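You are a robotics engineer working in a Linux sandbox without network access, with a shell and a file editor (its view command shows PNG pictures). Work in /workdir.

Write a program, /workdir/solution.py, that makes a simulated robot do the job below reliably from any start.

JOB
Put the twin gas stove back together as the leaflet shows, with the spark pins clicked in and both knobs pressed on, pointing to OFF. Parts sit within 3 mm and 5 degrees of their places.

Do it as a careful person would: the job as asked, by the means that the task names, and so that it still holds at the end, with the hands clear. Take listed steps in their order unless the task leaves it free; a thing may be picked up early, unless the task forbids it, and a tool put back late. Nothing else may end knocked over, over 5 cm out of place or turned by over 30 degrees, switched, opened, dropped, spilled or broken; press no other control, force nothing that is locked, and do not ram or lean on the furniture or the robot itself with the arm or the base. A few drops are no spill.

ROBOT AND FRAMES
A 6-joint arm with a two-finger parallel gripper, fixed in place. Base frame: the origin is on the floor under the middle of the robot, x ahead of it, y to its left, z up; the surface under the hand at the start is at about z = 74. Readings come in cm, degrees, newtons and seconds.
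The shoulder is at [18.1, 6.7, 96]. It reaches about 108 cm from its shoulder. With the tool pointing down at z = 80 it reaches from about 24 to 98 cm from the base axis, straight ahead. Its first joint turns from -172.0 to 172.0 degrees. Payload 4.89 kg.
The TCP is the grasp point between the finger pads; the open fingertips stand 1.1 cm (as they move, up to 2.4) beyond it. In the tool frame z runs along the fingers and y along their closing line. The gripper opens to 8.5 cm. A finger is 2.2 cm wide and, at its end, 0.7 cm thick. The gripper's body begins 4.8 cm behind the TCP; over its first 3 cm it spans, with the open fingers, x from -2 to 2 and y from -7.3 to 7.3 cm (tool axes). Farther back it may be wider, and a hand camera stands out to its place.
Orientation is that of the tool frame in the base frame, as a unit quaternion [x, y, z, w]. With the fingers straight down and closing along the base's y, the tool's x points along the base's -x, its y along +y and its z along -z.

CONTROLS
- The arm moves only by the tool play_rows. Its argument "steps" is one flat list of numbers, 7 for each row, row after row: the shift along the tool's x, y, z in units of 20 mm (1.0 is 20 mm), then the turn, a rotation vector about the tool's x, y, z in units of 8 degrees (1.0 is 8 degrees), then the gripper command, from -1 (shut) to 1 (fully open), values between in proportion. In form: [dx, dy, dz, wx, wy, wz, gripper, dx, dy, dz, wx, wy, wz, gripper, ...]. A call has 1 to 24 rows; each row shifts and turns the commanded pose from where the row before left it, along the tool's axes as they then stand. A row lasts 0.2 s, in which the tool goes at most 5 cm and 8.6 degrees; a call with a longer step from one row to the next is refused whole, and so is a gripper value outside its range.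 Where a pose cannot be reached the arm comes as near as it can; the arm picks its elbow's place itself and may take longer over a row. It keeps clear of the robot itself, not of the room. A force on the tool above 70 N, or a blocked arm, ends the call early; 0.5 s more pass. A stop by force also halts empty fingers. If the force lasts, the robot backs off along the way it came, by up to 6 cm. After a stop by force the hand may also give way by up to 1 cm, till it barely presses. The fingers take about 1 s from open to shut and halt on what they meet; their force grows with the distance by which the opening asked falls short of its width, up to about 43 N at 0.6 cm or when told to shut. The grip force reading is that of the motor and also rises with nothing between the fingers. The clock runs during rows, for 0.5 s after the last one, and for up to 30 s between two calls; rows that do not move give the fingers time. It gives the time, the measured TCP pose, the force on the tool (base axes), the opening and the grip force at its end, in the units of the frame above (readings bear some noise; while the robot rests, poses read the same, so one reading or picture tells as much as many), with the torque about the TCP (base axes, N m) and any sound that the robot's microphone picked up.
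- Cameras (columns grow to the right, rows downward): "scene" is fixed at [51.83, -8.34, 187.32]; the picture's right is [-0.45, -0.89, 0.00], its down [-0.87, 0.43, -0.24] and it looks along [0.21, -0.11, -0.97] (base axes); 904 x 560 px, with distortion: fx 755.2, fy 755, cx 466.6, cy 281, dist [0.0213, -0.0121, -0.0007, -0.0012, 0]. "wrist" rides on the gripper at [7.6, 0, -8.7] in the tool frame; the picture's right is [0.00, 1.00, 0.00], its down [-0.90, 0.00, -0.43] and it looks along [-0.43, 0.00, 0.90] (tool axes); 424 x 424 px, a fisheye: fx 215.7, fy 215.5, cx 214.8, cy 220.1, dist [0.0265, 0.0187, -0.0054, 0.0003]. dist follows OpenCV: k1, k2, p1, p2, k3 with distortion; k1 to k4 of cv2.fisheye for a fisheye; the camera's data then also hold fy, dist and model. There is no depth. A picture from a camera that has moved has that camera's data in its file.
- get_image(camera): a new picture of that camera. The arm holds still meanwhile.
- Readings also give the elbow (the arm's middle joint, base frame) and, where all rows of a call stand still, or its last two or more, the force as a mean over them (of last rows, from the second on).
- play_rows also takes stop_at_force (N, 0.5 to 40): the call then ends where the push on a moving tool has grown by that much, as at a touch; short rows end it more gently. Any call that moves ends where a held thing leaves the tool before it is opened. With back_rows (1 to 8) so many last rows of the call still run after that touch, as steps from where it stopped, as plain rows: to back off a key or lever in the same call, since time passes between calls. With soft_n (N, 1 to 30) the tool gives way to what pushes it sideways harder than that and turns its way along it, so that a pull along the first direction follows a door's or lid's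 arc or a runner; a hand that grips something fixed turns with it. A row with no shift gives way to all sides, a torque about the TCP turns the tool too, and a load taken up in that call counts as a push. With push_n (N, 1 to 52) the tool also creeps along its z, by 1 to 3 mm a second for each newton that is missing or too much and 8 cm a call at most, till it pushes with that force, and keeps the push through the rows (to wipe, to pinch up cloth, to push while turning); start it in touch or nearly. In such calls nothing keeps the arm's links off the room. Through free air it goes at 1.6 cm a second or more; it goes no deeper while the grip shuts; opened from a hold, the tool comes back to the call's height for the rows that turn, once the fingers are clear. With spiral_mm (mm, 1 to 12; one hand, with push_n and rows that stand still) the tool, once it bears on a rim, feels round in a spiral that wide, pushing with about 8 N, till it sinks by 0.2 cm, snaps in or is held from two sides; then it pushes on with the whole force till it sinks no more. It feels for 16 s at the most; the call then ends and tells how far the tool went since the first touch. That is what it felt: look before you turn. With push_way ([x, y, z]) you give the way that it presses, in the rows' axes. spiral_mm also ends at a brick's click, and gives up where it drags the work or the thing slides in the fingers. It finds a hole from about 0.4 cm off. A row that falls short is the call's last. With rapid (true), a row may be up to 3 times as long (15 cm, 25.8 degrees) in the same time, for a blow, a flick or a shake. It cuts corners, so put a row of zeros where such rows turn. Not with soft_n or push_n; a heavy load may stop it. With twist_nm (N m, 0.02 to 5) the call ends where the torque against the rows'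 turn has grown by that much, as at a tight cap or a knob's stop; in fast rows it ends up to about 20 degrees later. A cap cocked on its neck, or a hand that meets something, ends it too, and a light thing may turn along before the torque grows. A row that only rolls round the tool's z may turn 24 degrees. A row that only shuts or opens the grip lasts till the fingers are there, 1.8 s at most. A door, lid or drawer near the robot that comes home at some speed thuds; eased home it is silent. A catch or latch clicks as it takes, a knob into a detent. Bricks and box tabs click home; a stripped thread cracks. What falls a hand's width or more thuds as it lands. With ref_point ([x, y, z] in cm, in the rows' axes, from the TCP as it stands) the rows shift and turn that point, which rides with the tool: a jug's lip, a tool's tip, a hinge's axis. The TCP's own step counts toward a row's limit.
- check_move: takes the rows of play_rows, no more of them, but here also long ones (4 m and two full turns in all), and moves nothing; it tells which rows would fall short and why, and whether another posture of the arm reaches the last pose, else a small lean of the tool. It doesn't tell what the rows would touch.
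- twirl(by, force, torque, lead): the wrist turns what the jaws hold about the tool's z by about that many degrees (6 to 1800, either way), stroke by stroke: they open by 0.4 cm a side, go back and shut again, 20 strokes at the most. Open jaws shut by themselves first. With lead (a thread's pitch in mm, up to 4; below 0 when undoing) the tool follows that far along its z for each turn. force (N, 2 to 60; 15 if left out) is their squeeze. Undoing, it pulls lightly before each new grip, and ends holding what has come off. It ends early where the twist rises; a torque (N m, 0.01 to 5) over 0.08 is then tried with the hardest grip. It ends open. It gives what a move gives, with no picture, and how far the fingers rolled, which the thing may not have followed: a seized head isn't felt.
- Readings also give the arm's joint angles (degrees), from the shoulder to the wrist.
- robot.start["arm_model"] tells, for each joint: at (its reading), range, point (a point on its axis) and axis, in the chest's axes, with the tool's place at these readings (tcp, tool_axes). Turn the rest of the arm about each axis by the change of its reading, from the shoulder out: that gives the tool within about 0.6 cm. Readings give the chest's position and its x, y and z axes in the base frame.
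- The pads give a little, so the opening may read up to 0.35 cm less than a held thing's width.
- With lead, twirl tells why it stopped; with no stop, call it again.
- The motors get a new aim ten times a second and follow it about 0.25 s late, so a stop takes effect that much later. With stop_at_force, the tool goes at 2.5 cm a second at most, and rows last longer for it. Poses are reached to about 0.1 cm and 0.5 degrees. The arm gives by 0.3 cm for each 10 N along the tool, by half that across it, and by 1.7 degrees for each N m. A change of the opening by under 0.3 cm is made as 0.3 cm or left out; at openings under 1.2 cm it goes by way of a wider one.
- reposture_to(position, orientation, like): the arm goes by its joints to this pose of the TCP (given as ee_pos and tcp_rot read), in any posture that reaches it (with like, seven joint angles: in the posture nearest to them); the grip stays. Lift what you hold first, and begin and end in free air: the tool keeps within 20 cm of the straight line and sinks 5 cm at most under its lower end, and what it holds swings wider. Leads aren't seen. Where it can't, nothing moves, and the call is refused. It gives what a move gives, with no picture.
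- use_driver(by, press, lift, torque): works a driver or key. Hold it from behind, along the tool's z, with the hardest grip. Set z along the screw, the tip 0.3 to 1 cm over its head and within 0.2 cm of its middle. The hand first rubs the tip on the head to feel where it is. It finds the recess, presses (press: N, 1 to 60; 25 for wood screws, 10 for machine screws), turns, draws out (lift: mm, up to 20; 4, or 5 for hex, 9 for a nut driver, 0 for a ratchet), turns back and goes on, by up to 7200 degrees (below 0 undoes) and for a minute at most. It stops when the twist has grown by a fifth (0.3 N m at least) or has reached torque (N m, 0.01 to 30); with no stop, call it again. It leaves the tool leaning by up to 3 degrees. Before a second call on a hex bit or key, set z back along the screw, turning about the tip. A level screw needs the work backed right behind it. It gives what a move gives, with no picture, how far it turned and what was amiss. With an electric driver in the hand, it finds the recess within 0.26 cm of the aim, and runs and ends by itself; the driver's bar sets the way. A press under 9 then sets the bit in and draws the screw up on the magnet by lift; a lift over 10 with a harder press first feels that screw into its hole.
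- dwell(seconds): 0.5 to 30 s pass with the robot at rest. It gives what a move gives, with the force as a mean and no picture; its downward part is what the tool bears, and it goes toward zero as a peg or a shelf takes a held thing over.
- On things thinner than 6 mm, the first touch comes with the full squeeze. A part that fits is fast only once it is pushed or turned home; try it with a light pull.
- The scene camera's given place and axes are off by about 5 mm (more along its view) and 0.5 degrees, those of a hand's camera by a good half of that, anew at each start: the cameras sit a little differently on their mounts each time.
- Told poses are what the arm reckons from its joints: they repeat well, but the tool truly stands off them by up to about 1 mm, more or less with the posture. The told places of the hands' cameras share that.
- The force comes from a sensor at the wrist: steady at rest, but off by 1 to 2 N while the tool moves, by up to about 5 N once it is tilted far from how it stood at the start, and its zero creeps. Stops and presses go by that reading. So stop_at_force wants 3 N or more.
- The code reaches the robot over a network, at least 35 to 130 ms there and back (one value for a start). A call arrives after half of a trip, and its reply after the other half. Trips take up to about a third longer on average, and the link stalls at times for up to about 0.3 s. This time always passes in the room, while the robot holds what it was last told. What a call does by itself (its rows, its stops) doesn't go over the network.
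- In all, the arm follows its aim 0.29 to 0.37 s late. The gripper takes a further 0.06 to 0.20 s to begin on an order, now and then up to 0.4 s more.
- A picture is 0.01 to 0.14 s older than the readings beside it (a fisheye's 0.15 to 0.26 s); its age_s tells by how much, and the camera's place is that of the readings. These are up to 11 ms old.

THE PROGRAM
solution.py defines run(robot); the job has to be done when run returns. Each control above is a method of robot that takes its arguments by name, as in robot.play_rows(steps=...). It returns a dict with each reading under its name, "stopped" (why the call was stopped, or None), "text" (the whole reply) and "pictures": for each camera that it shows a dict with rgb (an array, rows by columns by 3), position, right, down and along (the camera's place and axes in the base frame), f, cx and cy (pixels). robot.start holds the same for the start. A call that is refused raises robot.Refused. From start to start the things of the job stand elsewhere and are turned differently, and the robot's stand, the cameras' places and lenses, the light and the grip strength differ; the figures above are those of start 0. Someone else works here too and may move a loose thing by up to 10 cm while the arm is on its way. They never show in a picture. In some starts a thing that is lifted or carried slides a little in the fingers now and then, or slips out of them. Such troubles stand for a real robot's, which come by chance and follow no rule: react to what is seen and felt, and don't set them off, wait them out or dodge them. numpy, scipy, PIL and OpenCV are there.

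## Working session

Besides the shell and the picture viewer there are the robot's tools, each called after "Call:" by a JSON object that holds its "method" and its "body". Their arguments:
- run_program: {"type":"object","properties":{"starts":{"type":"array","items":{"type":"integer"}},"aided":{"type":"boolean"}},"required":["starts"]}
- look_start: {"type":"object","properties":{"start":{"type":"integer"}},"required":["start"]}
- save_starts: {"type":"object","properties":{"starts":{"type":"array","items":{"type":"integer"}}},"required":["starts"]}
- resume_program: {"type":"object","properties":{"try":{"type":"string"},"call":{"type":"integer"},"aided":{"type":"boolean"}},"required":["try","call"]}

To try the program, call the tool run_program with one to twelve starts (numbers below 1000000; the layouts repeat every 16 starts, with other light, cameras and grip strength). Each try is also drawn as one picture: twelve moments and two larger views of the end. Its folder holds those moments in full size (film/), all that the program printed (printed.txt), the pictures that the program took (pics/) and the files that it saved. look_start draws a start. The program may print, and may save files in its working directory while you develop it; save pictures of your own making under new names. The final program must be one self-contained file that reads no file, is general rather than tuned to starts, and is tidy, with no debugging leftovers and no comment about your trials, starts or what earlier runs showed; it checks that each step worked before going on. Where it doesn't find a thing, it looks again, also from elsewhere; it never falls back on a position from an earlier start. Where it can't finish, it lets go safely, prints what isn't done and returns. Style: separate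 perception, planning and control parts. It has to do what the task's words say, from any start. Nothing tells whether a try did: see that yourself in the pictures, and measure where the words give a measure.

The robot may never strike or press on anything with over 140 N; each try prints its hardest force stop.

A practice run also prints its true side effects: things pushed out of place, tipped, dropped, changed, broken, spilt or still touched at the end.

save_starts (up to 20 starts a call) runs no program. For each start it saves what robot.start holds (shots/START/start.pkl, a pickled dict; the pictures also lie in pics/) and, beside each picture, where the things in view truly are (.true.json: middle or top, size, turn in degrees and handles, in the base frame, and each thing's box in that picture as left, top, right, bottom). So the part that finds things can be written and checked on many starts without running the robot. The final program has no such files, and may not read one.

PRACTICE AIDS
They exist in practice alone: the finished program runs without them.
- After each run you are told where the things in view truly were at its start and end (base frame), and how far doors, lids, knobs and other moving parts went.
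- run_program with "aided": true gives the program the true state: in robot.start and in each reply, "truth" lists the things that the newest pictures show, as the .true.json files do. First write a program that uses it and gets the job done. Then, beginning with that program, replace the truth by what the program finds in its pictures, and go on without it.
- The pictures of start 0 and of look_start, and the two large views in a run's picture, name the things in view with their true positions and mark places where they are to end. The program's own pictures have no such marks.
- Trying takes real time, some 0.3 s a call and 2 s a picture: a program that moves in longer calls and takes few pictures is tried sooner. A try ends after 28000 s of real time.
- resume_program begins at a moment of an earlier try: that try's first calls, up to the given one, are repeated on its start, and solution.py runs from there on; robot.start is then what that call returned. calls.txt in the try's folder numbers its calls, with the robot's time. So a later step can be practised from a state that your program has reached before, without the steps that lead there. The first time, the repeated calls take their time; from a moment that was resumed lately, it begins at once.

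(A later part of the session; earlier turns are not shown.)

View /workdir/runs/031_start92/film.png

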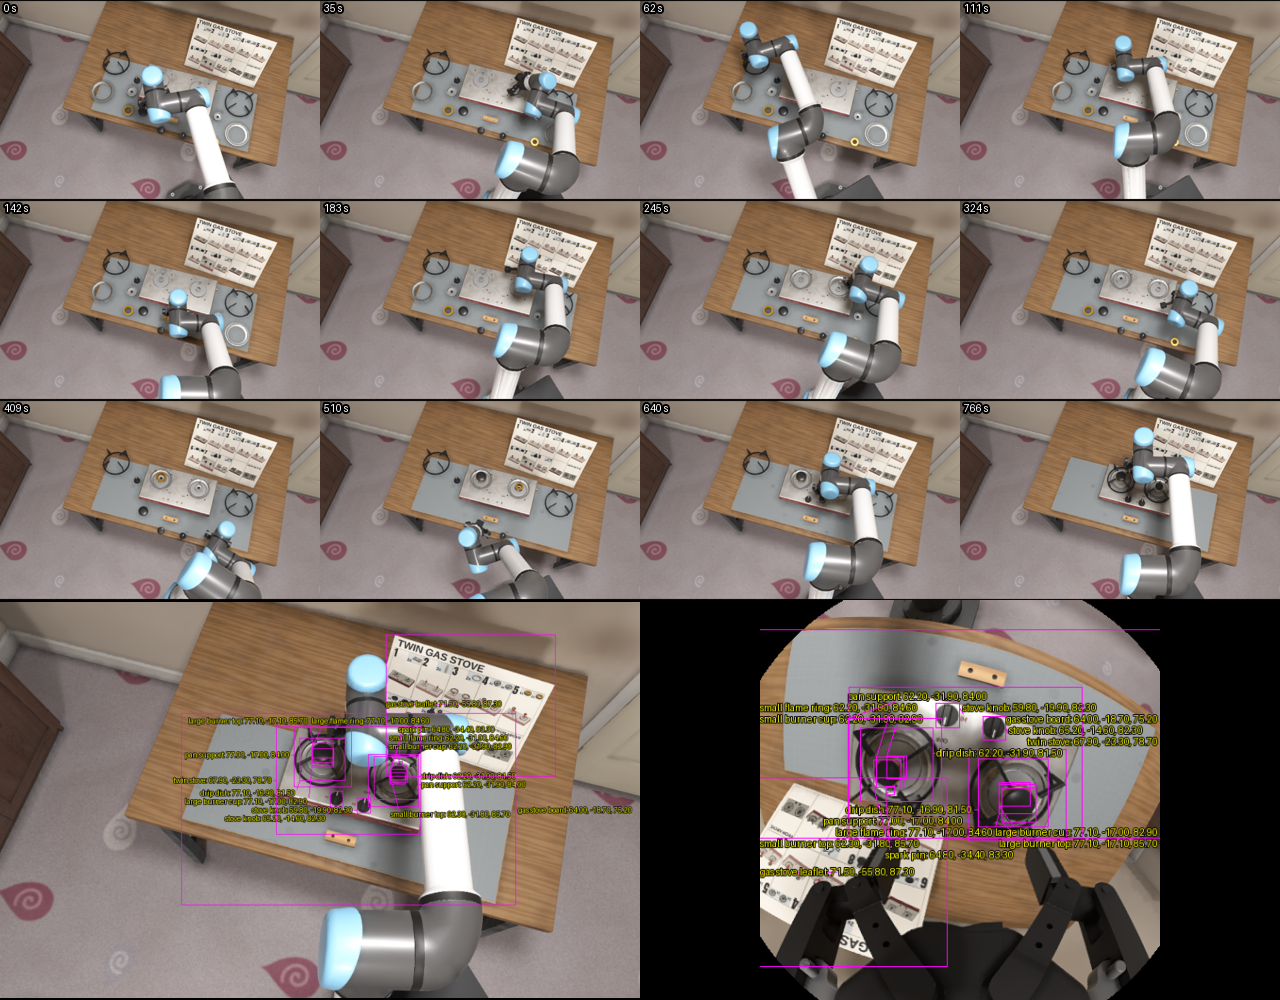

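```bash
cd /workdir && for d in runs/031_start* runs/032_start*; do echo "== $d $(md5sum < $d/solution.py | cut -c1-8)"; cat $d/printed.txt | cut -c1-170; done
```

```text
== runs/031_start89 4a325246
The stove is back together.
== runs/031_start90 4a325246
The stove is back together.
== runs/031_start91 4a325246
The stove is back together.
== runs/031_start92 4a325246
small burner top on the right: the small burner top is not between the fingers
small burner top on the right: the arm was stopped on its way (stopped in row 7: the held thing left the tool; the commanded pose is now the measured one)
The stove is back together.
== runs/031_start93 4a325246
stove knob on the right: the stove knob is not between the fingers
The stove is back together.
== runs/031_start94 4a325246
small burner cup on the right: the small burner cup is not between the fingers
The stove is back together.
== runs/031_start95 4a325246
small flame ring on the right: the small flame ring is not between the fingers
The stove is back together.
== runs/031_start96 4a325246
The stove is back together.
== runs/032_start100 4a325246
The stove is back together.
== runs/032_start101 4a325246
The stove is back together.
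== runs/032_start102 4a325246
The stove is back together.
== runs/032_start103 4a325246
stove knob on the left: the stove knob is not where it was
stove knob on the left: the arm did not get to where it was sent
The stove is back together.
== runs/032_start104 4a325246
The stove is back together.
== runs/032_start97 4a325246
drip dish on the left: the drip dish is not between the fingers
The stove is back together.
== runs/032_start98 4a325246
large burner top on the left: the large burner top is not between the fingers
The stove is back together.
== runs/032_start99 4a325246
The stove is back together.
```

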